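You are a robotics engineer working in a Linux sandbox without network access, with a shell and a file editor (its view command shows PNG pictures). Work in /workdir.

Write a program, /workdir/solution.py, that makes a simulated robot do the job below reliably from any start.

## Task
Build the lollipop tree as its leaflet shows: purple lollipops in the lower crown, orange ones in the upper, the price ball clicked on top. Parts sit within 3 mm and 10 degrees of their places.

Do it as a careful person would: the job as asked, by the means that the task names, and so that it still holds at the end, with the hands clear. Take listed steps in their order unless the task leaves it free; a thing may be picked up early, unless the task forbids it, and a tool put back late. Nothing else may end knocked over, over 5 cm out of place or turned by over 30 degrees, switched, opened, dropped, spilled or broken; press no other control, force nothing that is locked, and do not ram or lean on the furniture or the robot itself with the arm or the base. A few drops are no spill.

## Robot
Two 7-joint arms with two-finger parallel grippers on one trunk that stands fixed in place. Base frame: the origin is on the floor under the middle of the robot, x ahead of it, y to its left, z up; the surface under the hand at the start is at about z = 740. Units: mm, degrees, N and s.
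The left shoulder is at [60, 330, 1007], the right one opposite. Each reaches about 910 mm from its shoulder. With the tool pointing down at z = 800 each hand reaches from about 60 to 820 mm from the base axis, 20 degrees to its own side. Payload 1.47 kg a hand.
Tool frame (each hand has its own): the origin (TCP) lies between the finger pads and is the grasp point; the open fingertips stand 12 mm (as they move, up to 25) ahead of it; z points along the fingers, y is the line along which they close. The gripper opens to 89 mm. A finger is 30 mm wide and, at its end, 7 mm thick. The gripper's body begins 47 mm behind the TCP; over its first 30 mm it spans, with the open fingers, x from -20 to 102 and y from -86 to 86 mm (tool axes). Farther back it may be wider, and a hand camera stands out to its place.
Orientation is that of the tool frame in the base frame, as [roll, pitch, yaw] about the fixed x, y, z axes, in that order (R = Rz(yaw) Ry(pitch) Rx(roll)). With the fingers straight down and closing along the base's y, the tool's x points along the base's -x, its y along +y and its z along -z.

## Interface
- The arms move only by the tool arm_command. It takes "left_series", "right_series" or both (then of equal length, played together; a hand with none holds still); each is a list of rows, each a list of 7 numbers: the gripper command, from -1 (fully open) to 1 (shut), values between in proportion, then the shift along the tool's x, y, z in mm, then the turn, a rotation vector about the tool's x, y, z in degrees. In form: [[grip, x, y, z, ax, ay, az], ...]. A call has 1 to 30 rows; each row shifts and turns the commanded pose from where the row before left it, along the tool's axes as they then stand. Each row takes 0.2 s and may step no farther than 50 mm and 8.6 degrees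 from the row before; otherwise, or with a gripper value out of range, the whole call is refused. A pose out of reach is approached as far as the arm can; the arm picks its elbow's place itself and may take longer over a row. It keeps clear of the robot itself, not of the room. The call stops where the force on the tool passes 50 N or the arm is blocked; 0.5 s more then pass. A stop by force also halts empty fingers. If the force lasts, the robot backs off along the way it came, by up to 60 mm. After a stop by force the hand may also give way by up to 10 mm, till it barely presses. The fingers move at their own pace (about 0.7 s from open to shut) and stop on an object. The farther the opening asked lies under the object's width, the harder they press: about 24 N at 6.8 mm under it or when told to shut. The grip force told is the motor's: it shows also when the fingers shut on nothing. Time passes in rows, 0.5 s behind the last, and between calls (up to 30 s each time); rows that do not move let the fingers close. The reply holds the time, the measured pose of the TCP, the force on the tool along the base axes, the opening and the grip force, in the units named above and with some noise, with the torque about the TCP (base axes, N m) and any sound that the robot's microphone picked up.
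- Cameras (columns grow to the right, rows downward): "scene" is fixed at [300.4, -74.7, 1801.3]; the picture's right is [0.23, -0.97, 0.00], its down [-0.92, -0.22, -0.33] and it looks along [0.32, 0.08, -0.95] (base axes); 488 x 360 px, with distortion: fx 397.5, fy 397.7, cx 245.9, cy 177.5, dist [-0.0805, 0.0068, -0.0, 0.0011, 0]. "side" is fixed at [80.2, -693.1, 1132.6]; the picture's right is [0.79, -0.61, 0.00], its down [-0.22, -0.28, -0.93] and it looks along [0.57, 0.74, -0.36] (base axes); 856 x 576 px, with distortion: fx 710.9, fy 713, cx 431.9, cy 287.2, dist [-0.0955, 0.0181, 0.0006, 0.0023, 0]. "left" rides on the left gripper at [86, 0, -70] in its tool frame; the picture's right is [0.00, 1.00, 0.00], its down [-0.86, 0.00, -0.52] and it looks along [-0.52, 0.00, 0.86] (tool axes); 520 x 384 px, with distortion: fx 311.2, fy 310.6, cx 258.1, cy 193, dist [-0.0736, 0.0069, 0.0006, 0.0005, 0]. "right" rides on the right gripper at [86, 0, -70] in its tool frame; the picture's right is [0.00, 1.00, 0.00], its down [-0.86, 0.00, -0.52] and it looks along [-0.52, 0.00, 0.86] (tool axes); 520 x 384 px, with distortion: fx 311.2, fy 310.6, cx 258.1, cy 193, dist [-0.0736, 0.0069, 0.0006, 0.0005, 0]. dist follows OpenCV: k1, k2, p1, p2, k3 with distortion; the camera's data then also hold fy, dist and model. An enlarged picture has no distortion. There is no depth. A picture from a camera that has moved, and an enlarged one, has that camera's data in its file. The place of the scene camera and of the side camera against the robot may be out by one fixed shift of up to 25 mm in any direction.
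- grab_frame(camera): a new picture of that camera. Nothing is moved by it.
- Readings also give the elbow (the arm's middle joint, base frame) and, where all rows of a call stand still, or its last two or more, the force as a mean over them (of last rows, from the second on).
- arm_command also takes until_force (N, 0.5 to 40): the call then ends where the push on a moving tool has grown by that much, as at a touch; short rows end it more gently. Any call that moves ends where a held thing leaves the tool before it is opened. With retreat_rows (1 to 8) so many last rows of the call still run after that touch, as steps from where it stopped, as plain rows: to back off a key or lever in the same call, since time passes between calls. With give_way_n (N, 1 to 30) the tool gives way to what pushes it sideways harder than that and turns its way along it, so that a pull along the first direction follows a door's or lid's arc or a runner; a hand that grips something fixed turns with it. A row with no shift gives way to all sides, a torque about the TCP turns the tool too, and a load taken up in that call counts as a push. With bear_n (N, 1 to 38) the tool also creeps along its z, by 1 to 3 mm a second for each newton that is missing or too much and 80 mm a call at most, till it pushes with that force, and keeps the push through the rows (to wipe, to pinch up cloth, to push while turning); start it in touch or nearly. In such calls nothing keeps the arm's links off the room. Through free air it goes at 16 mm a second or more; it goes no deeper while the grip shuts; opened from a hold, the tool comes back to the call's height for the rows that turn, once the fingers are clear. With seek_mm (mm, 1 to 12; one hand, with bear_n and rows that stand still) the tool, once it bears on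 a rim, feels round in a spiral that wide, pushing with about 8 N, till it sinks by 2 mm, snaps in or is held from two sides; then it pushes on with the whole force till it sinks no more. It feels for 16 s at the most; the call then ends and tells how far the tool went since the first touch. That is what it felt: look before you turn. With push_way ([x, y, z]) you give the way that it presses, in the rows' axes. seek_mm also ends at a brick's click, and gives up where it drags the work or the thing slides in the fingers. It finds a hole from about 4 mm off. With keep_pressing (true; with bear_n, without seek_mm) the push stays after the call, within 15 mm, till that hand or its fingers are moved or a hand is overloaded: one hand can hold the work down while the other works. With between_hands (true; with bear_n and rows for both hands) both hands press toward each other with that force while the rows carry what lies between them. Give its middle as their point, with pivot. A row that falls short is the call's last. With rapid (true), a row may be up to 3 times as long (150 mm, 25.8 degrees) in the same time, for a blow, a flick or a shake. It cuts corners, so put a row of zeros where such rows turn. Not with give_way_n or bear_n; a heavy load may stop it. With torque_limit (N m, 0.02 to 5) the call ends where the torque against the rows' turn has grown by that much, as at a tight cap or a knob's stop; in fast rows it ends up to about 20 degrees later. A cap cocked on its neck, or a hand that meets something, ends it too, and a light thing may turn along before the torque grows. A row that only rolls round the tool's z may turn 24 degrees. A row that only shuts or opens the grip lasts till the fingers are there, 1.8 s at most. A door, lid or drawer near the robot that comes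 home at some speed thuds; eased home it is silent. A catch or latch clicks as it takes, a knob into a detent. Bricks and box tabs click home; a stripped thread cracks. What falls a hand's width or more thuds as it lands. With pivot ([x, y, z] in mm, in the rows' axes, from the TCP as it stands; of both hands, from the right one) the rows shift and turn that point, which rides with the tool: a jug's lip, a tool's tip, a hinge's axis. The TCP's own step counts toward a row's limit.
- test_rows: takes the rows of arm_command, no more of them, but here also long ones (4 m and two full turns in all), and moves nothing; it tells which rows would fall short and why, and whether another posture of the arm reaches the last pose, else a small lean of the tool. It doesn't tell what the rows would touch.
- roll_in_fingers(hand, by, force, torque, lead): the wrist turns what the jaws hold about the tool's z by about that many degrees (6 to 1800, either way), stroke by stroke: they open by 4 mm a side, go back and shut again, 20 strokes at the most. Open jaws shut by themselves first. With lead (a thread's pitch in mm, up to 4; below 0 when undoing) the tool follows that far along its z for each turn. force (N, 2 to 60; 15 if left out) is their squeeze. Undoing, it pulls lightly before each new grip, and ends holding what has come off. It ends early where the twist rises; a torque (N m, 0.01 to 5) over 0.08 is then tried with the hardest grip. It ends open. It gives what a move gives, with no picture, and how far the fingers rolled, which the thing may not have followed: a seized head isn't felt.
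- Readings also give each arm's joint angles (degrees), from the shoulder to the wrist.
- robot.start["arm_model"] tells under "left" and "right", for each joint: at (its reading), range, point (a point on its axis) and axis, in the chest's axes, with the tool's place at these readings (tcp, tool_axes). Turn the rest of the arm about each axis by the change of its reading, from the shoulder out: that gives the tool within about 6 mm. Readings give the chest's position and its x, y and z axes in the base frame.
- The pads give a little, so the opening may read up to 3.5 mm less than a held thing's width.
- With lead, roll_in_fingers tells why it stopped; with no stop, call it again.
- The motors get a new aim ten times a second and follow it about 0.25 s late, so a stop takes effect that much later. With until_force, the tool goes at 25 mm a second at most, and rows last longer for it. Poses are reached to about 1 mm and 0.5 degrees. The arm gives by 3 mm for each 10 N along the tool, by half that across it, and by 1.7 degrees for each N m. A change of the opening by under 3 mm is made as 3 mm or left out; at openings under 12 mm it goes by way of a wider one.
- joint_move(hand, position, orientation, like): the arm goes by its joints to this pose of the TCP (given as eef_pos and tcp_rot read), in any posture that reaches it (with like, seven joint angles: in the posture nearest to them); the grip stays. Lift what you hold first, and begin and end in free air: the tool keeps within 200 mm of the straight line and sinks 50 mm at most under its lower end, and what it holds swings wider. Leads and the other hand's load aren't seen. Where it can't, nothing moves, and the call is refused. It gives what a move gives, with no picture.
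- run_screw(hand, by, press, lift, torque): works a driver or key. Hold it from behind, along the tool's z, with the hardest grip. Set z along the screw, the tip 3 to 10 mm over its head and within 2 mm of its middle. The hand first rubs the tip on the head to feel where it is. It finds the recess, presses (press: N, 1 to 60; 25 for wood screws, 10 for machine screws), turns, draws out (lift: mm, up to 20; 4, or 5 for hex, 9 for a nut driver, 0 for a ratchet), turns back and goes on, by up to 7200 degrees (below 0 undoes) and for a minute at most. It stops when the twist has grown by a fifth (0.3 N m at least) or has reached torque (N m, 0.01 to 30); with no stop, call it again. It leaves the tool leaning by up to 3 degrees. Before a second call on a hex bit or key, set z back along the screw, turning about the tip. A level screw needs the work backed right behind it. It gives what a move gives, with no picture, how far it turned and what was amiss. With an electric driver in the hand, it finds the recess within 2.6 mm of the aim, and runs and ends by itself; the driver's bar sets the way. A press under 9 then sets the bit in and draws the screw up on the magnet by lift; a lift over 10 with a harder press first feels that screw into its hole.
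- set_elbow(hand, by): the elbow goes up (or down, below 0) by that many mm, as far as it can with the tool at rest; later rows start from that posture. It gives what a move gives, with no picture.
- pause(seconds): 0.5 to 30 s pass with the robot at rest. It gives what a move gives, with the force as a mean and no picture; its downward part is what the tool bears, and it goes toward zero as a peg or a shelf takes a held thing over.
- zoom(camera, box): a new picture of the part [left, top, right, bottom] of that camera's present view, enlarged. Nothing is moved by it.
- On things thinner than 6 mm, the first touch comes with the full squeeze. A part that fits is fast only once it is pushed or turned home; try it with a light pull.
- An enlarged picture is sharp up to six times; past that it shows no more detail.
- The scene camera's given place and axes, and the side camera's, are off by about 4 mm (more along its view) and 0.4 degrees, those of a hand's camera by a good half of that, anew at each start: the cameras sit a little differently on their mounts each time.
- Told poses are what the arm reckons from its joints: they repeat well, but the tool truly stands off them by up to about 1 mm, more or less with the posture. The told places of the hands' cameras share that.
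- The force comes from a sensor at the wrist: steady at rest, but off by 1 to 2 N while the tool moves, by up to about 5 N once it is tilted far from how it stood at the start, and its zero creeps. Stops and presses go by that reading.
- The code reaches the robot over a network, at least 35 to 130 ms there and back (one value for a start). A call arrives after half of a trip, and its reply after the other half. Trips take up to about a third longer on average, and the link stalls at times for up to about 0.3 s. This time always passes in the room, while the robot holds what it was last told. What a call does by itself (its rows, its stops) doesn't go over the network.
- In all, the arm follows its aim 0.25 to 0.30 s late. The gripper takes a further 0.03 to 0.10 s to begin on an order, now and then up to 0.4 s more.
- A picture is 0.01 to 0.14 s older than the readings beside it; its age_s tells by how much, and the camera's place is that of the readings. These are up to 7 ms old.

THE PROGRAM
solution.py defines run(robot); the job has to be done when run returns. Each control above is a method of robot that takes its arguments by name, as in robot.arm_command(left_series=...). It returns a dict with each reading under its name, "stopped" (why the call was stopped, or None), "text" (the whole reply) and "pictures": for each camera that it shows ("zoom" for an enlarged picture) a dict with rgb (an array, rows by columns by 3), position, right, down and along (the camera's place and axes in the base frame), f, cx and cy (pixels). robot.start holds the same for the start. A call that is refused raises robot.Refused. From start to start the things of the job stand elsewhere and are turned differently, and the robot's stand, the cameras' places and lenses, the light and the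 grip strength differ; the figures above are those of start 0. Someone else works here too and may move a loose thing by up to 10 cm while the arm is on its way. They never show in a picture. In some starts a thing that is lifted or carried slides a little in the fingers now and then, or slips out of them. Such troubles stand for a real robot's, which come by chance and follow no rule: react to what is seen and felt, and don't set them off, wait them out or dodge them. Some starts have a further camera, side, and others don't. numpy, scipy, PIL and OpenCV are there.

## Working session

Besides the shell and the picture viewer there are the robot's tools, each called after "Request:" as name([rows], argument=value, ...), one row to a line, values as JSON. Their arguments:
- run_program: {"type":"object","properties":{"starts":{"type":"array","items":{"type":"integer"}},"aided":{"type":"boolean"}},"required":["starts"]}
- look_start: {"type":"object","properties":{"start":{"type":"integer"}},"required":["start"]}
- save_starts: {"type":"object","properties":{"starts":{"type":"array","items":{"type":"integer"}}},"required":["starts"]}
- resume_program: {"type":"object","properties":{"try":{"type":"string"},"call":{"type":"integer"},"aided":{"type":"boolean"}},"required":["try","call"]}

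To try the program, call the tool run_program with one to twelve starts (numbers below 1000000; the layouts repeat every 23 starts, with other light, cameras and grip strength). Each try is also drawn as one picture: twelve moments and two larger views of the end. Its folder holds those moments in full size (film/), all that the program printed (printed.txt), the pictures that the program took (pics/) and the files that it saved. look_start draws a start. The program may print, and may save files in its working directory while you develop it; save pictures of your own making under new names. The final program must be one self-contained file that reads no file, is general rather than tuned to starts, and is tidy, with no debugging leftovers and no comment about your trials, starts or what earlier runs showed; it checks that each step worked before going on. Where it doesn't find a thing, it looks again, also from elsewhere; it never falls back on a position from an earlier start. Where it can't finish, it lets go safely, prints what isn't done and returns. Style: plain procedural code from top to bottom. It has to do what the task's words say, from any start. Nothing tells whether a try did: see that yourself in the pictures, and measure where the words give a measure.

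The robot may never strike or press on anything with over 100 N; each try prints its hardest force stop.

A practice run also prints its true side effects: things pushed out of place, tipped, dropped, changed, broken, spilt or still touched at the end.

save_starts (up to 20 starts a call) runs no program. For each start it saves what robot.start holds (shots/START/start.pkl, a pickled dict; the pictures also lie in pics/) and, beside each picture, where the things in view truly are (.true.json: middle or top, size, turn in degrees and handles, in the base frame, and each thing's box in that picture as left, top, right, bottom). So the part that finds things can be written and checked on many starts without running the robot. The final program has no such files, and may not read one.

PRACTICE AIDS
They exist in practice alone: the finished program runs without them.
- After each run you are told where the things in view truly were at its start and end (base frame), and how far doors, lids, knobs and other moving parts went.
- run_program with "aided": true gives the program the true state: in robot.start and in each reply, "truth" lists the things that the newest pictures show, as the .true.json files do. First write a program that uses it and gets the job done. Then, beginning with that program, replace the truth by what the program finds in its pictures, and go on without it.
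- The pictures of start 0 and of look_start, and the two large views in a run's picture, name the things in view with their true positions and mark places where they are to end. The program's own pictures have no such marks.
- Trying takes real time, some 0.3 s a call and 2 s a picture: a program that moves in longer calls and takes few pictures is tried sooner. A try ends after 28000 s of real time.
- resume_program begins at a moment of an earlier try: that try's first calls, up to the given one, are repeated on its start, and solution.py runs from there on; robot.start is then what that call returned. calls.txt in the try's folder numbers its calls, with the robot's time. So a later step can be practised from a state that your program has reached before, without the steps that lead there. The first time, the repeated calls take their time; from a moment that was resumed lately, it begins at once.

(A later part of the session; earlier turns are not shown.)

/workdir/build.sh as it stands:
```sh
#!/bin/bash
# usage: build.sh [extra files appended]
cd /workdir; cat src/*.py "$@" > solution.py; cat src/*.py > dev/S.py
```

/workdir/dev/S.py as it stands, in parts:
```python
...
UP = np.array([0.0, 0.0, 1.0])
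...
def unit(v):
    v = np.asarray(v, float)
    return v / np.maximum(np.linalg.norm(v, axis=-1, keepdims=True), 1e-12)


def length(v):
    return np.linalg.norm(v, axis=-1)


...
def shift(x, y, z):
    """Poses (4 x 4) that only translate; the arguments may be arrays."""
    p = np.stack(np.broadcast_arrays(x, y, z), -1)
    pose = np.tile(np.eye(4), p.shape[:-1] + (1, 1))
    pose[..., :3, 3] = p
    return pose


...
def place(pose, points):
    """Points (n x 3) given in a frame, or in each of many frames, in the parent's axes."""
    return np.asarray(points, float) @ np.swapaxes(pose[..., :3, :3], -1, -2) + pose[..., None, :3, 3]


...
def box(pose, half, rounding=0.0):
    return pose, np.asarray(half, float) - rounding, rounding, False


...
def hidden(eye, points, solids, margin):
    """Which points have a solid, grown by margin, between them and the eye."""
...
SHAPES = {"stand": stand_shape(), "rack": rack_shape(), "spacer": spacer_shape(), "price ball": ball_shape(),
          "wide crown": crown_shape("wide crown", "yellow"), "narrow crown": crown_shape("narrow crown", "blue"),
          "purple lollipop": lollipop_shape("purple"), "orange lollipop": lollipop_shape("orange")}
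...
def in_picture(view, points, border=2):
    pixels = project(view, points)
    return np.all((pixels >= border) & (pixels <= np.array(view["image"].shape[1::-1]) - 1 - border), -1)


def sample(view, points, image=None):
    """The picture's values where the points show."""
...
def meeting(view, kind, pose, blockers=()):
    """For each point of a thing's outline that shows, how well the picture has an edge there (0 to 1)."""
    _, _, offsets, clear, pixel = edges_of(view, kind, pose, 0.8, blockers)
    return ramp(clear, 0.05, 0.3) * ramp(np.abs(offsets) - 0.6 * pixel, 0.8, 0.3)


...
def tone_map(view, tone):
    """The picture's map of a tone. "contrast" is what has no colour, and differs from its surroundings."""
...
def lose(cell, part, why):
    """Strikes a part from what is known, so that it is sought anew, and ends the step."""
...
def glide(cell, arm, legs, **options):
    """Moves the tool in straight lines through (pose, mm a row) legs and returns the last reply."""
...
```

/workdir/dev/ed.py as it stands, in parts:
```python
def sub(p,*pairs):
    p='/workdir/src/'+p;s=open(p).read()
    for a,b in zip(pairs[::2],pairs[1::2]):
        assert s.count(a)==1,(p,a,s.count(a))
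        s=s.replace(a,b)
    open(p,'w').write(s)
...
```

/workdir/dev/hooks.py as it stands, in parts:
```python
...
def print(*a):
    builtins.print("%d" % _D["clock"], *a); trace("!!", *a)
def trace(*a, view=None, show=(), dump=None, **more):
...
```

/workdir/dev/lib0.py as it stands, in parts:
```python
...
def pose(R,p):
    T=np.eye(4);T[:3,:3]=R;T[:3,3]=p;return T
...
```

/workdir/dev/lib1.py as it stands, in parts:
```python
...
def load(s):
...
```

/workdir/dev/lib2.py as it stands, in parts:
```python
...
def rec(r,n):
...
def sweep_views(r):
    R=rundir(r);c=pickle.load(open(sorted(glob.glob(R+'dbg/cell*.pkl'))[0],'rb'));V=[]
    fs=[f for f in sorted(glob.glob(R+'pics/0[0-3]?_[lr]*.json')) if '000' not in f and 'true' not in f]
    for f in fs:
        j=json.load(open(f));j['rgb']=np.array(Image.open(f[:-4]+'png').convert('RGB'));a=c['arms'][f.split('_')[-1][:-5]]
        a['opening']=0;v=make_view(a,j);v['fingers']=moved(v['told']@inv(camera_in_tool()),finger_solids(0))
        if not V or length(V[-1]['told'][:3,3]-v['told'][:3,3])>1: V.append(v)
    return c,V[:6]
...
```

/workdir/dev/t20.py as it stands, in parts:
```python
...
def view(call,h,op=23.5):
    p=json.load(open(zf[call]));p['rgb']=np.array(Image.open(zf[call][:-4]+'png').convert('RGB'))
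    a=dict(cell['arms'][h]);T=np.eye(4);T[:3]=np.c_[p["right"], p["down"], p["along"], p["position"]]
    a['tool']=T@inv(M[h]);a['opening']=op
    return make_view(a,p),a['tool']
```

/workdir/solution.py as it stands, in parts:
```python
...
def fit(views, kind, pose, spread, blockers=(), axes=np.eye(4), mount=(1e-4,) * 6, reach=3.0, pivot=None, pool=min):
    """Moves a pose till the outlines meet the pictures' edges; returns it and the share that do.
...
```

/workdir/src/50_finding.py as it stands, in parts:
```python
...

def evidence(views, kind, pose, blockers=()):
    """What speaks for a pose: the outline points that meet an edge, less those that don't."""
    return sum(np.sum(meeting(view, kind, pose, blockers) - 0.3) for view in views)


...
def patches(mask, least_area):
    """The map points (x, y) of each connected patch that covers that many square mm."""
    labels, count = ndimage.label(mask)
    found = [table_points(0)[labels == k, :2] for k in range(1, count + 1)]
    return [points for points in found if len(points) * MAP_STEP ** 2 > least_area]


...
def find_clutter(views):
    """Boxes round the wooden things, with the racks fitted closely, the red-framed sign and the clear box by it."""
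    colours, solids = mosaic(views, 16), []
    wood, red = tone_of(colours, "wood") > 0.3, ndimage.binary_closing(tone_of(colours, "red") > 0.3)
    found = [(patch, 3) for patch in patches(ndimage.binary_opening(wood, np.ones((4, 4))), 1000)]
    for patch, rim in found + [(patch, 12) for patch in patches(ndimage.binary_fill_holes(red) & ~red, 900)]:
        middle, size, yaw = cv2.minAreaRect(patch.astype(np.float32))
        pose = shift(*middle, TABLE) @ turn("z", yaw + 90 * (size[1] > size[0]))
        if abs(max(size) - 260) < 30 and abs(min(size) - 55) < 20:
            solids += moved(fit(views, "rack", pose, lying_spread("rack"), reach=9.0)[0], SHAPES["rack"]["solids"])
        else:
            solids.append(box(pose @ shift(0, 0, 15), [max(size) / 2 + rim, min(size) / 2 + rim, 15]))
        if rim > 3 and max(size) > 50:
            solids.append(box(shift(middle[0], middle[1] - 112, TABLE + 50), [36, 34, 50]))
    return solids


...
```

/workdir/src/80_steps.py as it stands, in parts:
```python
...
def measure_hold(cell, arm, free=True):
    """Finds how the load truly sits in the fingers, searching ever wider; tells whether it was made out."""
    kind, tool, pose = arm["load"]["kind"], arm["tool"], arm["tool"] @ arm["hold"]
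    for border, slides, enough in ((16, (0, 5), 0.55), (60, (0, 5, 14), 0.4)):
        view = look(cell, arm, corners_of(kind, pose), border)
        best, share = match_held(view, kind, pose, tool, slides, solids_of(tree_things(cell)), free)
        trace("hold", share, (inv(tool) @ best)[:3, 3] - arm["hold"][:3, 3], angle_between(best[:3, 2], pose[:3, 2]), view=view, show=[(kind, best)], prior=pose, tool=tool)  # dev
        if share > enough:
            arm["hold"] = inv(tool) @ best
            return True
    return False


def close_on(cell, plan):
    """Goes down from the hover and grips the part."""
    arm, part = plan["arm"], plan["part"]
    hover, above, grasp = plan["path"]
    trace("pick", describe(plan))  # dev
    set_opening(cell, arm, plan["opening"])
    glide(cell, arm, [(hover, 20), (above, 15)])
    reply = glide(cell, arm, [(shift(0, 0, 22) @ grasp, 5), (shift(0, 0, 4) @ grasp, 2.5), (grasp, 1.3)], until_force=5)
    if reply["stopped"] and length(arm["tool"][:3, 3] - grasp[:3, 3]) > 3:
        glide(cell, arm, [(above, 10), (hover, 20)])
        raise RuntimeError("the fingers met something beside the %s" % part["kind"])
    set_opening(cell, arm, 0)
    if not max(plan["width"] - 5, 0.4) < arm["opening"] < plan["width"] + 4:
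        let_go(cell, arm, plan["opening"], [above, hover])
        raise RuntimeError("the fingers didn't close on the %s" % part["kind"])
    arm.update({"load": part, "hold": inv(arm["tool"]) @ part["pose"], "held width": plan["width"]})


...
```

View /tmp/m.png

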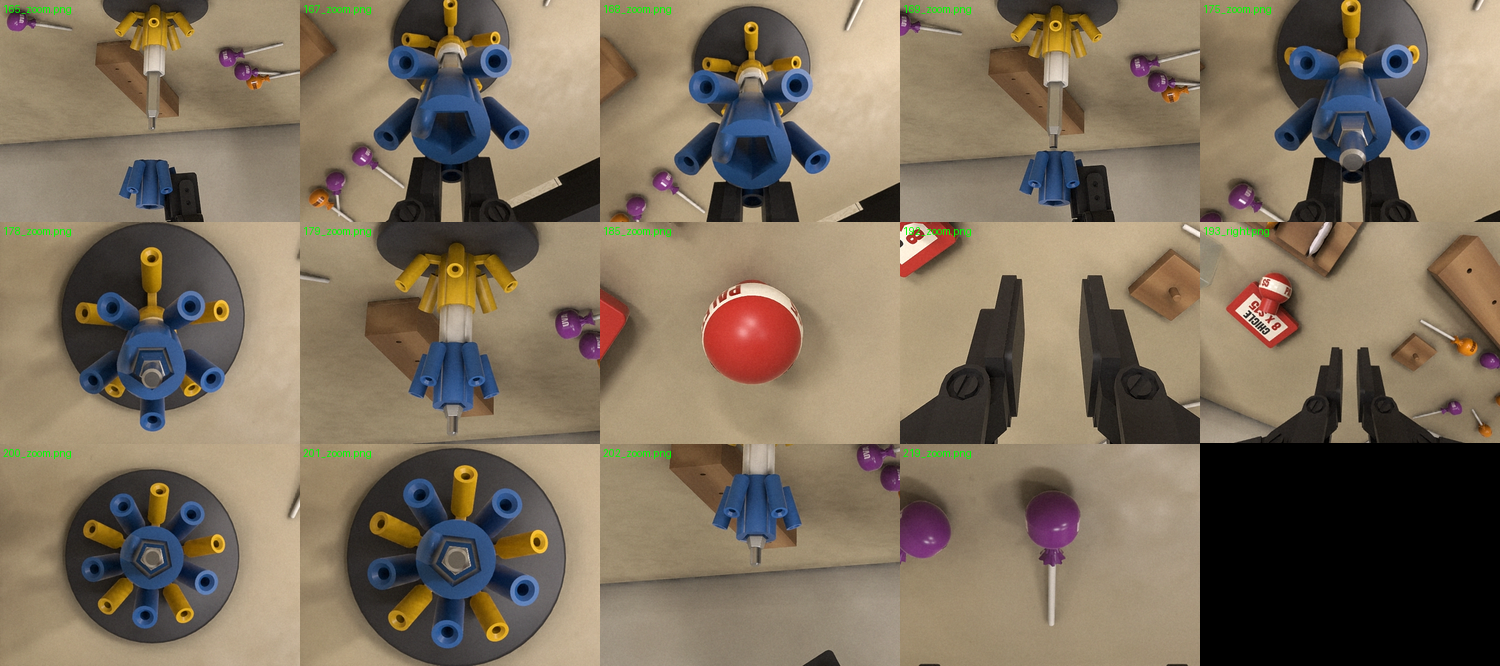

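```bash
cd /workdir && cp -r src old/src_e && cat dev/ed.py && cat dev/one.py && grep -n '# dev' src/*.py | cut -c1-220
```

```text
def sub(p,*pairs):
    p='/workdir/src/'+p;s=open(p).read()
    for a,b in zip(pairs[::2],pairs[1::2]):
        assert s.count(a)==1,(p,a,s.count(a))
        s=s.replace(a,b)
    open(p,'w').write(s)
def cut(p,a,b,new):
    p='/workdir/src/'+p;s=open(p).read();i=s.index(a);j=s.index(b,i) if b else len(s);open(p,'w').write(s[:i]+new+s[j:])
import sys,re
# one line per plan
a=int(sys.argv[2]) if len(sys.argv)>2 else 0; b=int(sys.argv[3]) if len(sys.argv)>3 else 1e9
out=''
for l in open('/workdir/runs/%s/trace.txt'%sys.argv[1].replace(':','_start')):
    t,r=l.rstrip().split(' ',1);c=int(t.split('/')[0])
    if not a<=c<=b: continue
    w=r.split()
    if w[0] in('PLAN','NOPLAN'): out+='\n'+t+' '+w[1][:3]+(' NOPLAN' if w[0]!='PLAN' else '')
    elif w[0]=='pick': out+=' '+re.sub(r' sk-?0| roll-?0| o\[.*\]| at| w25/37','',r[5:]).replace('  ',' ')
    elif w[0]=='hold' and float(w[1])<.55: out+=' h'+w[1][1:]+w[-1]
    elif w[0]=='confirm' and float(w[-5])<.7: out+=' cf'+w[-5][1:]+w[-1]
    elif w[0]=='seat' and w[1]!='seen': out+=' S'
    elif w[0]=='seat': out+=' seen%s,%s,%.0fd%s'%(w[2][1:],w[5][:-1],float(w[6]),w[-1] if float(w[2])<.6 else '')
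    elif w[0]=='miss': out+='.'
    elif w[0]=='out': out+=' out%.1f'%float(w[1])
    elif w[0]=='propped': out+='\n'+t+' '+r
    elif w[0]=='nudged': out+=' '+r
    elif w[0]=='twist': out+=' tw%.1f'%float(w[1])+('(%s)'%w[2] if float(w[2])<.6 else '')
    elif w[0]=='INSPECTED': out+='\n'+t+' '+r
    elif w[0]=='lay': out+=' LAID'
    elif w[0]=='TRUTH': out+=' T'+w[-1][:-1]
    elif w[0]=='REFUSED': out+=' REF'
    elif w[0]=='!!': out+=' !%d %s!'%(c,' '.join(w[1:])[-32:])
    elif w[0]=='<': out+=' <'+' '.join(w[2:])[:60]+'>'
print(out)
src/60_motion.py:160:        trace("REFUSED", arm["name"], arm["joints"], joints)  # dev
src/60_motion.py:164:    trace(" leg", arm["name"], joints, arm["joints"] - joints)  # dev
src/65_looking.py:130:    trace("propped", kind, point, share, view=views, show=[(kind, pose)] * int(share > 0), points=points, blockers=blockers, kind=kind)  # dev
src/80_steps.py:13:    trace("confirm", kind, share, pose[:3, 3] - part["pose"][:3, 3], view=view, show=[(kind, pose)])  # dev
src/80_steps.py:31:        trace("hold", share, (inv(tool) @ best)[:3, 3] - arm["hold"][:3, 3], angle_between(best[:3, 2], pose[:3, 2]), view=view, show=[(kind, best)], prior=pose, tool=tool)  # dev
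src/80_steps.py:42:    trace("pick", describe(plan))  # dev
src/80_steps.py:93:    trace("nudged", arm["tool"][:3, 3] - touch[:3, 3], arm["force"])  # dev
src/80_steps.py:115:    trace("lay", plan[0], plan[2][:3, 3])  # dev
src/80_steps.py:143:            trace(" anchor", view["arm"]["name"], anchor["kind"], share, seen[:3, 3] - anchor["pose"][:3, 3], angle_between(seen[:3, 0], anchor["pose"][:3, 0]), view=view, show=[(anchor["kind"], seen,
src/80_steps.py:160:    trace(" sight", share, spot(seen, 0, 0, nose_of(kind)[0]) - spot(pose, 0, 0, nose_of(kind)[0]), angle_between(seen[:3, 2], pose[:3, 2]), angle_between(seen[:3, 0], pose[:3, 0]), view=views, show=[
src/80_steps.py:177:    trace(" seat seen", share, spot(inv(seat) @ pose, *pivot) - pivot, angle_between(pose[:3, 2], seat[:3, 2]), view=views, show=[(kind, pose, blockers)], prior=seat)  # dev
src/80_steps.py:190:    trace(" twist", twist, share, view=views, show=[(name, pose, blockers)])  # dev
src/80_steps.py:215:        trace(" miss", spot(inv(goal) @ pose, *ends[0]) - ends[0], miss)  # dev
src/80_steps.py:244:    trace(" pushed", (inv(seat) @ arm["tool"] @ hold)[:3, 3], arm["force"])  # dev
src/80_steps.py:265:        trace(" turned", arm["force"])  # dev
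src/80_steps.py:312:        trace("seat", plan[0], joints)  # dev
src/80_steps.py:329:        trace(" out", out)  # dev
src/80_steps.py:333:            trace_truth(cell, part, seat)  # dev
src/80_steps.py:364:            trace("NOPLAN", kind, dump=cell)  # dev
src/80_steps.py:366:        trace("PLAN", kind, describe(plan), dump=cell)  # dev
src/90_run.py:33:    trace("INSPECTED", askew, dump=cell)  # dev
src/90_run.py:51:    robot = dev_wrap(robot)  # dev
src/90_run.py:69:    trace_end(cell)  # dev
```

```bash
cd /workdir && python3 - <<'E'
from PIL import Image
a=Image.open('runs/033_start99/pics/193_right.png').crop((0,40,240,260)).resize((720,660),Image.LANCZOS)
import glob
f=sorted(glob.glob('runs/033_start99/film/*')); print(f)
a.save('/tmp/m.png')
E
```

```text
['runs/033_start99/film/00_0s.png', 'runs/033_start99/film/01_36s.png', 'runs/033_start99/film/02_85s.png', 'runs/033_start99/film/03_125s.png', 'runs/033_start99/film/04_197s.png', 'runs/033_start99/film/05_278s.png', 'runs/033_start99/film/06_427s.png', 'runs/033_start99/film/07_588s.png', 'runs/033_start99/film/08_733s.png', 'runs/033_start99/film/09_857s.png', 'runs/033_start99/film/10_1069s.png', 'runs/033_start99/film/11_1237s.png']
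```

View /tmp/m.png

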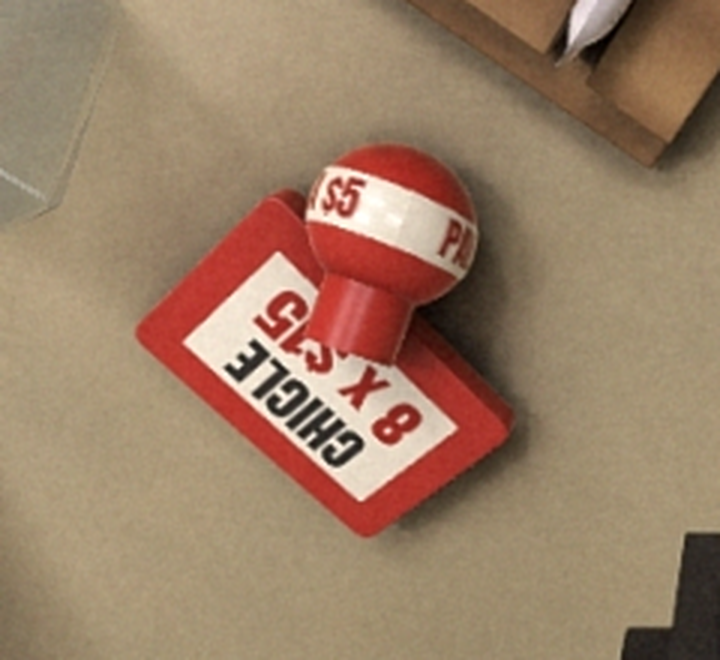

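```bash
cd /workdir && md5sum solution.py old/final_3.py && diff -r src old/src_e && echo same; ls old; cat dev/lib2.py; ls runs/032_start41/dbg | wc -l; cat runs/033_start99/pics/193_right.json
```

```text
7a87efde146bce33cbd696466747527b  solution.py
7a87efde146bce33cbd696466747527b  old/final_3.py
same
final_1.py
final_2.py
final_3.py
src_a
src_b
src_c
src_d
src_e
import sys,json,os; sys.path.insert(0,'/workdir/dev')
from lib1 import *
_idx={}
def rundir(r): return glob.glob('/workdir/runs/%s'%r.replace(':','_start'))[0]+'/'
def rec(r,n):
    R=rundir(r)
    if R not in _idx:
        fs=sorted(glob.glob(R+'pics/*.json'),key=lambda f:int(f.split('/')[-1].split('_')[0]));fs=[f for f in fs if 'true' not in f];js=[json.load(open(f)) for f in fs]
        _idx[R]=(fs,np.array([j['position']+j['right']+[j['f'],j['cx'],j['cy']] for j in js]))
    d=pickle.load(open(R+'dbg/%d.pkl'%n,'rb'));fs,K=_idx[R]
    for v in d['views']:
        k=np.r_[v['told'][:3,3],v['told'][:3,0],v['lens'][0,0],v['lens'][:2,2]];e=np.abs(K-k).sum(1);i=np.argmin(e)
        if e[i]>1: print('no pic',n,e[i])
        rgb=np.array(Image.open(fs[i][:-4]+'png').convert('RGB'))
        v['image']=cv2.GaussianBlur((rgb/v['colour']*TABLE_COLOUR).astype(np.float32),(0,0),.7)
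    return d
def cellof(r,n): return pickle.load(open(rundir(r)+'dbg/cell%d.pkl'%n,'rb'))
def sweep_views(r):
    R=rundir(r);c=pickle.load(open(sorted(glob.glob(R+'dbg/cell*.pkl'))[0],'rb'));V=[]
    fs=[f for f in sorted(glob.glob(R+'pics/0[0-3]?_[lr]*.json')) if '000' not in f and 'true' not in f]
    for f in fs:
        j=json.load(open(f));j['rgb']=np.array(Image.open(f[:-4]+'png').convert('RGB'));a=c['arms'][f.split('_')[-1][:-5]]
        a['opening']=0;v=make_view(a,j);v['fingers']=moved(v['told']@inv(camera_in_tool()),finger_solids(0))
        if not V or length(V[-1]['told'][:3,3]-v['told'][:3,3])>1: V.append(v)
    return c,V[:6]
if __name__=='__main__':
    ims=[]
    for a in sys.argv[1:]:
        if ':' in a: r=a;continue
        d=rec(r,int(a))
        for v in d['views']:
            im=u8(v['image'])
            for kind,pose,*bl in d['show']: draw(v,kind,pose,im,bl[0] if bl else ())
            cv2.putText(im,'%s %s %s'%(r,a,d['label']),(4,22),0,.7,(0,0,255),2);ims.append(im)
    sheet(ims,min(3,len(ims)) if len(ims)!=4 else 2,w=None if len(ims)<=6 else 440)
292
{"position": [645.3, -383.7, 954.8], "right": [-0.5904, 0.8071, -0.0029], "down": [0.6911, 0.5073, 0.5148], "along": [0.417, 0.3019, -0.8573], "f": 311.2, "cx": 258.1, "cy": 193.0, "fy": 310.6, "dist": [-0.0736, 0.0069, 0.0006, 0.0005, 0], "model": "radial", "age_s": 0.025}
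```

```bash
cd /workdir && ls shots | tr '\n' ' '; python3 - <<'E'
import json,glob
seen={}
for f in glob.glob('shots/*/**/*.true.json',recursive=True):
    d=json.load(open(f))
    for t in (d if isinstance(d,list) else d.get('things',[])):
        seen.setdefault(t['name'],t)
for k,v in seen.items(): print(k,{a:b for a,b in v.items() if a in('size','centre','middle')})
E
```

```text
0 1 10 11 2 23 24 25 26 27 28 29 3 30 31 32 33 34 4 46 47 48 49 5 50 51 52 53 6 7 8 9 black tree stand {'centre': [625.0, 160.0, 817.0], 'size': [132.0, 132.0, 154.0]}
wide crown {'centre': [388.0, 427.0, 761.0], 'size': [92.0, 95.0, 42.0]}
lollipop {'centre': [681.0, 435.0, 748.0], 'size': [25.0, 24.0, 95.0]}
narrow crown {'centre': [751.0, 141.0, 761.0], 'size': [65.0, 68.0, 42.0]}
white spacer {'centre': [884.0, 478.0, 755.0], 'size': [25.0, 25.0, 30.0]}
red price ball {'centre': [854.0, -129.0, 757.0], 'size': [35.0, 35.0, 48.0]}
wooden lollipop rack {'centre': [590.0, -85.0, 756.0], 'size': [260.0, 50.0, 32.0]}
```

```bash
cd /workdir && cat src/*.py > dev/S.py && cat > dev/t33.py <<'E'
from lib2 import *
import collections
res=collections.defaultdict(list)
for R in sorted(glob.glob('/workdir/runs/03[02]_*')):
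    r=R.split('/')[-1].replace('_start',':')
    for l in open(R+'/trace.txt'):
        if 'seat seen' in l:
            n=int(l.split('#')[-1]); share=float(l.split()[3]); d=rec(r,n); kind,pose,bl=d['show'][0]
            per=[]
            for v in d['views']:
                m=meeting(v,kind,pose,bl); s=m.sum()/max(len(m),30)
                pts,tone,_=SHAPES[kind]['marks'][0]; P=place(pose,pts)
                ok=in_picture(v,P)&~hidden(v['camera'][:3,3],P,list(bl)+v['fingers'],0)
                t=sample(v,P,tone_map(v,tone))
                per.append((s,t[ok].sum()/max(ok.sum(),1),ok.mean()))
            good=[p for p in per if p[0]>.45]
            if good: res[kind].append((max(p[1] for p in good),r,n,np.round(per,2).tolist()))
for k,v in res.items():
    v.sort(); print(k,len(v),np.round(np.percentile([x[0] for x in v],[0,5,50]),2)); [print('   ',x[1:]) for x in v[:3]]
E
cd dev && timeout 550 python3 t33.py
```

```text
purple lollipop 90 [0.81 0.84 0.98]
    ('032:33', 230, [[0.96, 0.81, 1.0], [0.0, 0.0, 0.0]])
    ('032:47', 253, [[0.92, 0.83, 1.0], [0.99, 0.82, 0.75]])
    ('032:45', 246, [[0.99, 0.83, 1.0], [0.0, 0.0, 0.0]])
orange lollipop 90 [0.84 0.91 0.97]
    ('032:47', 271, [[0.88, 0.84, 1.0], [0.98, 0.78, 0.84]])
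    ('030:30', 172, [[0.89, 0.89, 1.0], [0.0, 0.0, 1.0]])
    ('032:33', 219, [[1.0, 0.9, 1.0], [0.93, 0.0, 0.0]])
price ball 17 [0.6  0.72 0.97]
    ('032:46', 58, [[0.99, 0.54, 0.95], [0.98, 0.6, 1.0]])
    ('032:43', 58, [[0.98, 0.74, 1.0], [0.97, 0.67, 1.0]])
    ('032:42', 57, [[0.98, 0.73, 1.0], [0.97, 0.77, 1.0]])
wide crown 9 [0.97 0.97 0.99]
    ('032:42', 14, [[0.91, 0.97, 0.94], [0.81, 0.97, 0.88]])
    ('032:46', 16, [[0.0, 0.0, 0.0], [0.82, 0.98, 0.94]])
    ('032:32', 22, [[0.79, 0.98, 0.81], [0.26, 0.84, 0.86]])
spacer 8 [0.7  0.7  0.83]
    ('032:46', 30, [[1.0, 0.7, 0.78], [0.98, 0.55, 0.83]])
    ('032:42', 28, [[0.99, 0.7, 0.61], [0.96, 0.54, 0.83]])
    ('032:43', 30, [[0.9, 0.73, 0.75], [0.97, 0.57, 0.75]])
narrow crown 8 [0.97 0.97 0.99]
    ('032:33', 46, [[0.98, 0.94, 0.94], [0.89, 0.97, 0.96]])
    ('032:32', 50, [[0.97, 0.98, 0.89], [0.85, 0.98, 0.93]])
    ('032:41', 42, [[0.97, 0.97, 0.97], [0.91, 0.98, 0.95]])
```

```bash
cd /workdir/dev && cat > t34.py <<'E'
from lib2 import *
import S
for r in ('032:41','032:43','032:45','032:33'):
    c,V=sweep_views(r)
    signs=[s for s in c['clutter'] if abs(s[1][2]-15)<.1 and 25<s[1][0]<50]
    print(r,[(s[0][:3,3].round(),s[1].round()) for s in signs])
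j=json.load(open('/workdir/runs/033_start99/pics/193_right.json'))
def ray(u,v):
    K=np.array([[j['f'],0,j['cx']],[0,j['fy'],j['cy']],[0,0,1]])
    x,y=cv2.undistortPoints(np.array([[[u,v]]],float),K,np.array(j['dist']))[0,0]
    return np.array(j['right'])*x+np.array(j['down'])*y+j['along']
def at(u,v,z):
    d=ray(u/3,v/3+40);p=np.array(j['position']);return p+d*(z-p[2])/d[2]
for h in (6,8,10,12,14,16):
    a,b=at(420,340,740+h),at(508,415,740+h); n=unit(np.cross(b-a,UP))
    print(h, [(at(*q,740)-a)@n for q in ((450,335),(505,385))], length(at(135,335,740+h)-at(368,540,740+h)), length(at(135,335,740+h)-at(272,195,740+h)))
E
python3 t34.py
```

```text
032:41 [(array([ 669., -258.,  755.]), array([27., 26., 15.])), (array([1032., -807.,  755.]), array([50., 29., 15.])), (array([ 722., -458.,  755.]), array([40., 32., 15.]))]
032:43 [(array([ 568., -782.,  755.]), array([44., 26., 15.])), (array([ 668., -356.,  755.]), array([26., 26., 15.])), (array([ 718., -559.,  755.]), array([42., 32., 15.]))]
032:45 [(array([ 669., -260.,  755.]), array([27., 26., 15.])), (array([ 839., -781.,  755.]), array([44., 11., 15.])), (array([1030., -811.,  755.]), array([48., 30., 15.])), (array([ 722., -460.,  755.]), array([42., 32., 15.]))]
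032:33 [(array([ 570., -786.,  755.]), array([45., 28., 15.])), (array([ 668., -356.,  755.]), array([26., 26., 15.])), (array([ 722., -559.,  755.]), array([42., 32., 15.]))]
6 [np.float64(-3.1641410504807372), np.float64(-2.6369203769066685)] 78.21194233798015 56.91406787571817
8 [np.float64(-1.9549708692926409), np.float64(-1.4277501957185732)] 77.46278580217582 56.3689139688626
10 [np.float64(-0.7458006881045733), np.float64(-0.21858001453057277)] 76.7136292663714 55.82376006200712
12 [np.float64(0.4633694930835403), np.float64(0.9905901666576066)] 75.96447273056697 55.27860615515154
14 [np.float64(1.6725396742716367), np.float64(2.199760347845702)] 75.2153161947626 54.733452248295976
16 [np.float64(2.881709855459733), np.float64(3.408930529033798)] 74.46615965895813 54.18829834144052
```

```bash
cd /workdir && diff -r src old/src_e && cd dev && python3 - <<'E'
from ed import *
sub('50_finding.py',
'''def evidence(views, kind, pose, blockers=()):''',
'''def is_seen(view, kind, pose, blockers):
    """Whether a view has both the outline and the colour of a part at this pose."""
    marks, tone, _ = SHAPES[kind]["marks"][0]
    meets, marks = meeting(view, kind, pose, blockers), place(pose, marks)
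    shows = in_picture(view, marks) & ~hidden(view["camera"][:3, 3], marks, blockers + view["fingers"], 0)
    toned = sample(view, marks, tone_map(view, tone)) @ shows
    return meets.sum() > 0.45 * max(len(meets), 30) and toned > 0.4 * shows.sum()


def evidence(views, kind, pose, blockers=()):''',
'''    found = [(patch, 3) for patch in patches(ndimage.binary_opening(wood, np.ones((4, 4))), 1000)]
    for patch, rim in found + [(patch, 12) for patch in patches(ndimage.binary_fill_holes(red) & ~red, 900)]:
''',
'''    found = [(patch, 3, 30) for patch in patches(ndimage.binary_opening(wood, np.ones((4, 4))), 1000)]
    found += [(patch, 12, 13) for patch in patches(ndimage.binary_fill_holes(red) & ~red, 900)]
    for patch, rim, height in found:
''',
'''box(pose @ shift(0, 0, 15), [max(size) / 2 + rim, min(size) / 2 + rim, 15]))''',
'''box(pose @ shift(0, 0, height / 2), [max(size) / 2 + rim, min(size) / 2 + rim, height / 2]))''')
sub('80_steps.py',
'''            arm["hold"] = inv(tool) @ best
            return True
    return False
''',
'''            arm["hold"] = inv(tool) @ best
            return True
    glide(cell, arm, [(arm["aim"], 1)])
    return False
''',
'''    """Finds how the load truly sits in the fingers, searching ever wider; tells whether it was made out."""
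''',
'''    """Finds how the load truly sits in the fingers, searching ever wider; tells whether it was made out.

    If it wasn't, the fingers feel whether it is still there.
    """
''',
'''        raise RuntimeError("the fingers didn't close on the %s" % part["kind"])
''',
'''        if part["seated"]:
            lose(cell, part, "isn't felt in its seat")
        raise RuntimeError("the fingers didn't close on the %s" % part["kind"])
''')
E
cd .. && sed -n '/^def sight_seat/,/^def sight_twist/p' src/80_steps.py
```

```text
def sight_seat(cell, arm, kind, seat):
    """The pose of a part that sits in the seat or part of the way in, or None if none is seen there."""
    nose, depth = nose_of(kind)
    views, blockers = views_at_tree(cell, arm, kind, seat), others(cell, None)
    if not views:
        return None
    pivot, lean = [0, 0, nose + 10], 4.0 if kind in CROWN_OF else 0.5
    poses = variants(seat, seat @ shift(*pivot), [0], [0], np.arange(0, depth, 1.5), span(1.5 * lean, 2) * (lean > 1),
                     span(1.5 * lean, 2) * (lean > 1), span(36 * (kind not in ROUND), 4))
    home = poses[length(spot(poses, *pivot) - spot(seat, *pivot)) < 1]
    found = [fit(views, kind, pose, [0.5, 0.5, 1, lean, lean, 3], blockers, seat, pivot=pivot, pool=max)
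             for pose in (seat, best_match(views, kind, home), best_match(views, kind, poses))]
    pose, share = found[np.argmax([evidence(views, kind, one, blockers) for one, _ in found] - np.array([0, 2, 12]))]
    trace(" seat seen", share, spot(inv(seat) @ pose, *pivot) - pivot, angle_between(pose[:3, 2], seat[:3, 2]), view=views, show=[(kind, pose, blockers)], prior=seat)  # dev
    return pose if share > 0.45 else None


def sight_twist(cell, arm, kind):
```

```bash
cd /workdir/dev && python3 - <<'E'
from ed import *
sub('80_steps.py',
'''    found = [fit(views, kind, pose, [0.5, 0.5, 1, lean, lean, 3], blockers, seat, pivot=pivot, pool=max)
''','''    found = [fit(views, kind, pose, [0.5, 0.5, 1, lean, lean, 3], blockers, seat, pivot=pivot)[0]
''',
'''    pose, share = found[np.argmax([evidence(views, kind, one, blockers) for one, _ in found] - np.array([0, 2, 12]))]
''','''    pose = found[np.argmax([evidence(views, kind, one, blockers) for one in found] - np.array([0, 2, 12]))]
    share = max(m.sum() / max(len(m), 30) for m in [meeting(v, kind, pose, blockers) for v in views])  # dev
''',
'''    return pose if share > 0.45 else None


def sight_twist''','''    return pose if any(is_seen(view, kind, pose, blockers) for view in views) else None


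def sight_twist''')
E
cd .. && ./build.sh dev/hooks.py && python3 -c "import ast;ast.parse(open('solution.py').read())"
```

```text
(no output)
```

Request:
run_program(starts=[99,96,107,113], aided=false)

```text
start 99: the program ran to its end; ended at 884 s after 606 calls; force stops 0; side effects: none; picture: runs/034_start99/film.png
truly, at the start (base frame, mm): black tree stand middle [493.0, 111.0, 817.0], turned -177.0 degrees; wide crown middle [716.0, 287.0, 761.0], turned -148.0 degrees; lollipop middle [406.0, 381.0, 748.0], turned 45.0 degrees; lollipop middle [656.0, 129.0, 748.0], turned 35.0 degrees; lollipop middle [406.0, 292.0, 748.0], turned 94.0 degrees; lollipop middle [652.0, -73.0, 748.0], turned 8.0 degrees; lollipop middle [793.0, -67.0, 748.0], turned -111.0 degrees; narrow crown middle [784.0, 157.0, 761.0], turned -105.0 degrees; lollipop middle [387.0, 402.0, 748.0], turned 68.0 degrees; lollipop middle [501.0, -35.0, 748.0], turned 39.0 degrees; lollipop middle [761.0, 43.0, 748.0], turned 165.0 degrees; lollipop middle [661.0, 24.0, 748.0], turned 70.0 degrees; lollipop middle [669.0, -195.0, 748.0], turned 15.0 degrees; white spacer middle [716.0, 409.0, 755.0], turned -8.0 degrees; red price ball middle [714.0, -333.0, 764.0], turned -71.0 degrees; wooden lollipop rack middle [607.0, -155.0, 756.0], turned -93.0 degrees
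truly, at the end (base frame, mm): black tree stand middle [493.0, 111.0, 817.0], turned -177.0 degrees; wide crown middle [492.0, 107.0, 781.0], turned -104.0 degrees; lollipop middle [472.0, 166.0, 805.0], turned -84.0 degrees; lollipop middle [543.0, 80.0, 805.0], turned 118.0 degrees; lollipop middle [539.0, 149.0, 805.0], turned 24.0 degrees; lollipop middle [434.0, 108.0, 805.0], turned -147.0 degrees; lollipop middle [479.0, 54.0, 805.0], turned -49.0 degrees; narrow crown middle [494.0, 114.0, 853.0], turned -105.0 degrees; lollipop middle [503.0, 149.0, 883.0], turned 88.0 degrees; lollipop middle [533.0, 114.0, 883.0], turned -26.0 degrees; lollipop middle [461.0, 133.0, 883.0], turned -136.0 degrees; lollipop middle [463.0, 87.0, 883.0], turned -149.0 degrees; lollipop middle [508.0, 75.0, 883.0], turned 76.0 degrees; white spacer middle [493.0, 111.0, 817.0], turned 112.0 degrees; red price ball middle [493.0, 111.0, 906.0], turned -71.0 degrees; thick gum packet middle [591.0, -541.0, 758.0], turned 0.0 degrees
694 Trying again: the orange lollipop slipped out of the fingers
883 The tree is built.

start 96: the program ran to its end; ended at 912 s after 620 calls; force stops 0; side effects: none; picture: runs/034_start96/film.png
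truly, at the start (base frame, mm): black tree stand middle [575.0, 60.0, 817.0], turned -90.0 degrees; wide crown middle [405.0, 384.0, 761.0], turned 76.0 degrees; lollipop middle [715.0, 90.0, 748.0], turned -114.0 degrees; lollipop middle [751.0, 287.0, 754.0], turned -117.0 degrees; lollipop middle [428.0, 196.0, 748.0], turned -98.0 degrees; lollipop middle [722.0, -143.0, 748.0], turned -145.0 degrees; lollipop middle [637.0, -184.0, 748.0], turned -125.0 degrees; narrow crown middle [706.0, -23.0, 761.0], turned -105.0 degrees; lollipop middle [444.0, 54.0, 748.0], turned -25.0 degrees; lollipop middle [599.0, -89.0, 748.0], turned 36.0 degrees; lollipop middle [452.0, -59.0, 748.0], turned -9.0 degrees; lollipop middle [583.0, -228.0, 748.0], turned 176.0 degrees; lollipop middle [789.0, -264.0, 748.0], turned -167.0 degrees; white spacer middle [505.0, 538.0, 755.0], turned -93.0 degrees; red price ball middle [457.0, -405.0, 764.0], turned -156.0 degrees; wooden lollipop rack middle [540.0, -185.0, 756.0], turned -90.0 degrees
truly, at the end (base frame, mm): black tree stand middle [575.0, 60.0, 817.0], turned -90.0 degrees; wide crown middle [571.0, 59.0, 781.0], turned -162.0 degrees; lollipop middle [631.0, 42.0, 805.0], turned 12.0 degrees; lollipop middle [576.0, 1.0, 805.0], turned 106.0 degrees; lollipop middle [609.0, 108.0, 805.0], turned 25.0 degrees; lollipop middle [540.0, 108.0, 805.0], turned 111.0 degrees; lollipop middle [519.0, 41.0, 805.0], turned -146.0 degrees; narrow crown middle [575.0, 63.0, 853.0], turned -90.0 degrees; lollipop middle [613.0, 72.0, 883.0], turned 113.0 degrees; lollipop middle [575.0, 99.0, 883.0], turned 175.0 degrees; lollipop middle [599.0, 29.0, 883.0], turned 140.0 degrees; lollipop middle [538.0, 72.0, 883.0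], turned 108.0 degrees; lollipop middle [552.0, 28.0, 883.0], turned 61.0 degrees; white spacer middle [575.0, 60.0, 817.0], turned -18.0 degrees; red price ball middle [575.0, 60.0, 906.0], turned -26.0 degrees; wooden lollipop rack middle [540.0, 305.0, 756.0], turned -90.0 degrees
480 Trying again: the fingers didn't close on the purple lollipop
524 Trying again: the purple lollipop isn't seen in its seat
817 Trying again: the orange lollipop can't be taken as planned
911 The tree is built.

start 107: the program ran to its end; ended at 700 s after 543 calls; force stops 0; side effects: none; picture: runs/034_start107/film.png
truly, at the start (base frame, mm): black tree stand middle [672.0, -123.0, 817.0], turned -92.0 degrees; wide crown middle [439.0, 359.0, 761.0], turned -91.0 degrees; lollipop middle [451.0, 78.0, 748.0], turned -94.0 degrees; lollipop middle [723.0, 259.0, 748.0], turned 160.0 degrees; lollipop middle [679.0, 20.0, 748.0], turned 178.0 degrees; lollipop middle [473.0, -53.0, 748.0], turned -124.0 degrees; lollipop middle [403.0, -384.0, 748.0], turned 107.0 degrees; narrow crown middle [638.0, -281.0, 761.0], turned -87.0 degrees; lollipop middle [469.0, 211.0, 748.0], turned 1.0 degrees; lollipop middle [615.0, 205.0, 748.0], turned 111.0 degrees; lollipop middle [571.0, -37.0, 748.0], turned -163.0 degrees; lollipop middle [444.0, -245.0, 748.0], turned 170.0 degrees; lollipop middle [761.0, -256.0, 752.0], turned -56.0 degrees; white spacer middle [623.0, 109.0, 755.0], turned 131.0 degrees; red price ball middle [742.0, -364.0, 764.0], turned 172.0 degrees; wooden lollipop rack middle [540.0, -285.0, 756.0], turned -90.0 degrees
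truly, at the end (base frame, mm): black tree stand middle [672.0, -123.0, 817.0], turned -92.0 degrees; wide crown middle [676.0, -125.0, 781.0], turned -20.0 degrees; lollipop middle [727.0, -144.0, 805.0], turned 144.0 degrees; lollipop middle [640.0, -74.0, 805.0], turned 153.0 degrees; lollipop middle [670.0, -182.0, 805.0], turned 58.0 degrees; lollipop middle [709.0, -77.0, 805.0], turned 67.0 degrees; lollipop middle [615.0, -139.0, 805.0], turned -135.0 degrees; narrow crown middle [672.0, -120.0, 853.0], turned -92.0 degrees; lollipop middle [694.0, -155.0, 883.0], turned 29.0 degrees; lollipop middle [648.0, -154.0, 883.0], turned 111.0 degrees; lollipop middle [710.0, -112.0, 883.0], turned 101.0 degrees; lollipop middle [635.0, -109.0, 883.0], turned 115.0 degrees; lollipop middle [674.0, -84.0, 883.0], turned 50.0 degrees; white spacer middle [672.0, -123.0, 817.0], turned -20.0 degrees; red price ball middle [672.0, -123.0, 906.0], turned -159.0 degrees; wooden lollipop rack middle [540.0, 205.0, 756.0], turned -90.0 degrees
588 Trying again: the orange lollipop isn't seen in its seat
700 The tree is built.

start 113: the program ran to its end; ended at 877 s after 594 calls; force stops 0; side effects: none; picture: runs/034_start113/film.png
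truly, at the start (base frame, mm): black tree stand middle [475.0, 3.0, 817.0], turned -59.0 degrees; wide crown middle [720.0, 19.0, 761.0], turned 4.0 degrees; lollipop middle [626.0, 426.0, 748.0], turned 67.0 degrees; lollipop middle [651.0, 353.0, 748.0], turned -44.0 degrees; lollipop middle [762.0, 332.0, 748.0], turned -152.0 degrees; lollipop middle [436.0, -344.0, 748.0], turned -79.0 degrees; lollipop middle [616.0, -66.0, 748.0], turned 29.0 degrees; narrow crown middle [696.0, -223.0, 761.0], turned 36.0 degrees; lollipop middle [407.0, 142.0, 748.0], turned -156.0 degrees; lollipop middle [715.0, 159.0, 748.0], turned 172.0 degrees; lollipop middle [496.0, -357.0, 766.0], turned 87.0 degrees; lollipop middle [855.0, -242.0, 748.0], turned 134.0 degrees; lollipop middle [428.0, -190.0, 748.0], turned -179.0 degrees; white spacer middle [387.0, 278.0, 755.0], turned 87.0 degrees; red price ball middle [552.0, -418.0, 764.0], turned 93.0 degrees; wooden lollipop rack middle [540.0, -235.0, 756.0], turned -90.0 degrees
truly, at the end (base frame, mm): black tree stand middle [475.0, 3.0, 817.0], turned -59.0 degrees; wide crown middle [479.0, 4.0, 781.0], turned 13.0 degrees; lollipop middle [505.0, -48.0, 805.0], turned 105.0 degrees; lollipop middle [532.0, 16.0, 805.0], turned -3.0 degrees; lollipop middle [436.0, -42.0, 805.0], turned 79.0 degrees; lollipop middle [420.0, 26.0, 805.0], turned 113.0 degrees; lollipop middle [480.0, 62.0, 805.0], turned 30.0 degrees; narrow crown middle [477.0, 5.0, 853.0], turned -131.0 degrees; lollipop middle [511.0, -13.0, 883.0], turned 72.0 degrees; lollipop middle [472.0, -36.0, 883.0], turned 170.0 degrees; lollipop middle [501.0, 33.0, 883.0], turned 134.0 degrees; lollipop middle [437.0, -5.0, 883.0], turned 42.0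 degrees; lollipop middle [455.0, 37.0, 883.0], turned 70.0 degrees; white spacer middle [475.0, 3.0, 817.0], turned 13.0 degrees; red price ball middle [475.0, 3.0, 906.0], turned 139.0 degrees; wooden lollipop rack middle [540.0, 255.0, 756.0], turned -90.0 degrees
230 Trying again: the narrow crown slipped out of the fingers
877 The tree is built.
```

```bash
cd /workdir && grep -n 'PLAN price' runs/034_start99/trace.txt | cut -c1-100; python3 dev/one.py 034:96 440 600; python3 dev/one.py 034:107 540 640; grep -n -B22 "isn't seen" runs/034_start96/trace.txt | cut -c1-130;  grep -n -B22 "isn't seen" runs/034_start107/trace.txt | cut -c1-130
```

```text
98:222/148 PLAN price ball r c1.0 at [ 712 -333] w35/47 a0 sk-0 o[ 0. 10.] roll0
 out-0.9 tw-0.5 seen.95,-0.3,3d
448/304 pur r LAYING c7.7 [ 608 -165] w4/16 a-84 !480 n't close on the purple lollipop!
480/314 pur l c7.7 [ 608 -164] a53 sk-40 roll3 S.. out-1.2 tw1.1 tw0.2 seen.02,-0.0,2d#153 !524  lollipop isn't seen in its seat! seen.34,25.1,9d#156 seen.09,-0.0,2d#159
539/359 pur r LAYING c3.9 [426 21] a82 LAID
576/375 pur r c2.2 [453 43] a-68 S
 seen.87,-0.8,4d
544/405 ora r c2.1 [ 732 -276] a-75 S REF S.. out-0.3 tw0.3 !588  lollipop isn't seen in its seat! seen.95,-1.1,4d
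597/444 ora l c2.1 [647 217] a-68 S.. out-1.0 tw2.0 tw1.4 tw0.7 seen.96,0.1,4d
639/477 ora
269-508/330  anchor left wide crown 0.82 [0.6 -0.0 -0.1] 0.11 #137
270-508/331  anchor right wide crown 0.30 [-0.1 1.1 0.3] 0.50 #138
271-508/331  anchor right narrow crown 0.00 [0.0 0.0 0.0] 0.00 #139
272-508/331  anchor right stand 0.06 [0.3 -0.1 0.0] 0.00 #140
273-508/331  sight 0.89 [0.2 0.1 0.0] 0.02 0.02 #141
274-508/331  miss [0.2 2.3 29.5] 29.59
275-511/333 hold 0.97 [-0.6 0.2 -0.5] 0.14 #142
276-511/334  anchor left wide crown 0.83 [0.4 -0.0 -0.3] 0.07 #143
277-511/335  anchor right wide crown 0.00 [0.0 0.0 0.0] 0.00 #144
278-511/335  anchor right narrow crown 0.00 [0.0 0.0 0.0] 0.00 #145
279-511/335  anchor right stand 0.05 [-0.4 0.2 -0.0] 0.00 #146
280-511/335  sight 0.93 [-0.2 0.2 -0.0] 0.07 0.06 #147
281-511/335  miss [-0.5 0.6 0.1] 0.79
282-518/337  pushed [0.0 -0.1 -1.0] [-1.7 0.3 -0.6]
283-518/338 hold 1.00 [0.2 -0.0 0.1] 0.14 #148
284-518/338  out -1.17
285-518/339  twist 1.10 0.73 #149
286-521/340  turned [-1.0 -0.4 0.3]
287-521/341  twist 0.25 0.73 #150
288-524/344  anchor left wide crown 0.82 [0.4 -0.3 -0.0] 0.35 #151
289-524/345  anchor right wide crown 0.83 [0.3 1.0 0.3] 0.21 #152
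290-524/345  seat seen 0.02 [-0.1 -0.0 -0.0] 2.30 #153
291:524/345 !! Trying again: the purple lollipop isn't seen in its seat
347-575/425  anchor left narrow crown 0.00 [0.0 0.0 0.0] 0.00 #178
348-575/425  anchor left wide crown 0.00 [0.0 0.0 0.0] 0.00 #179
349-575/425  anchor left stand 0.00 [0.0 0.0 0.0] 0.00 #180
350-575/425  sight 0.88 [0.2 -0.1 0.3] 0.07 0.07 #181
351-575/425  miss [1.1 -1.2 29.9] 29.91
352-577/427 hold 0.85 [-0.3 -0.0 -0.6] 0.05 #182
353-577/428  anchor right narrow crown 0.97 [0.3 -0.6 0.0] 0.80 #183
354-577/429  anchor left narrow crown 0.00 [0.0 0.0 0.0] 0.00 #184
355-577/429  anchor left wide crown 0.00 [0.0 0.0 0.0] 0.00 #185
356-577/429  anchor left stand 0.00 [0.0 0.0 0.0] 0.00 #186
357-577/429  sight 0.87 [-0.0 0.1 0.0] 0.07 0.05 #187
358-577/429  miss [-0.6 0.5 0.2] 0.79
359-584/431  pushed [0.5 -0.1 -0.5] [0.3 0.4 0.8]
360-584/432 hold 0.87 [0.1 -0.0 0.0] 0.20 #188
361-584/432  out -0.33
362-584/433  twist 0.32 0.90 #189
363-588/436  anchor right narrow crown 0.43 [-0.3 -0.6 0.1] 0.77 #190
364-588/436  anchor right wide crown 0.37 [0.1 -1.1 0.1] 1.35 #191
365-588/436  anchor right stand 0.07 [0.3 -0.3 0.0] 0.00 #192
366-588/437  anchor left narrow crown 0.00 [0.0 0.0 0.0] 0.00 #193
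367-588/437  anchor left wide crown 0.00 [0.0 0.0 0.0] 0.00 #194
368-588/437  anchor left stand 0.00 [0.0 0.0 0.0] 0.00 #195
369:588/437 !! Trying again: the orange lollipop isn't seen in its seat
```

```bash
cd /workdir/dev && grep -n "def sheet" -A10 lib*.py | grep -i "write\|save"; python3 lib2.py 034:96 153 156 159 034:107 190 193; grep -A16 "isn't seen" ../runs/034_start96/trace.txt | cut -c1-130;
```

```text
lib1.py-28-    Image.fromarray(o).save(out)
524/345 !! Trying again: the purple lollipop isn't seen in its seat
529/347  leg left [27.7 -16.4 -0.0 125.0 -0.0 40.4 -0.0] [-0.4 0.0 0.4 0.0 0.0 0.1 0.1]
530/348  leg left [27.7 -3.1 -0.0 132.0 -0.0 20.0 -0.0] [-0.9 0.1 0.9 -0.2 -0.3 0.3 0.3]
530/350  anchor left wide crown 1.00 [0.4 0.0 0.3] 0.09 #154
530/351  anchor right wide crown 0.80 [0.4 1.3 0.3] 0.09 #155
530/351  seat seen 0.34 [0.6 -0.2 25.1] 9.37 #156
534/352  leg left [-34.3 -30.9 -4.2 130.3 17.4 85.4 75.0] [0.7 0.1 -0.6 -0.2 -0.3 0.1 0.2]
537/353  leg right [37.2 8.5 0.0 118.1 0.0 22.4 0.0] [-0.7 0.0 0.7 -0.2 -0.3 0.1 0.3]
537/355  anchor right wide crown 1.00 [0.3 -0.0 0.4] 0.28 #157
537/356  anchor left wide crown 0.83 [0.9 0.6 -0.1] 0.10 #158
537/356  seat seen 0.09 [-0.0 0.0 -0.0] 2.05 #159
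539/357  leg right [39.8 -8.6 0.0 127.4 0.0 30.1 0.0] [-2.6 -0.1 2.6 -0.0 0.3 0.0 -0.2]
539/359 PLAN purple lollipop r LAYING c5.8 at [430  22] w25/31 a82 sk-0 o[ 8. 17.] roll-0
552/361  leg right [40.7 10.6 2.0 121.5 1.3 44.8 -24.0] [-2.4 0.1 2.5 -0.2 -0.6 0.1 0.3]
552/362 confirm orange lollipop 0.91 [-4.2 -1.9 -0.0] #160
552/362 pick r LAYING c3.9 at [426  21] w25/37 a82 sk-0 o[ 8. 17.] roll-0
563/368 hold 0.96 [0.4 0.6 -0.7] 0.44 #161
```

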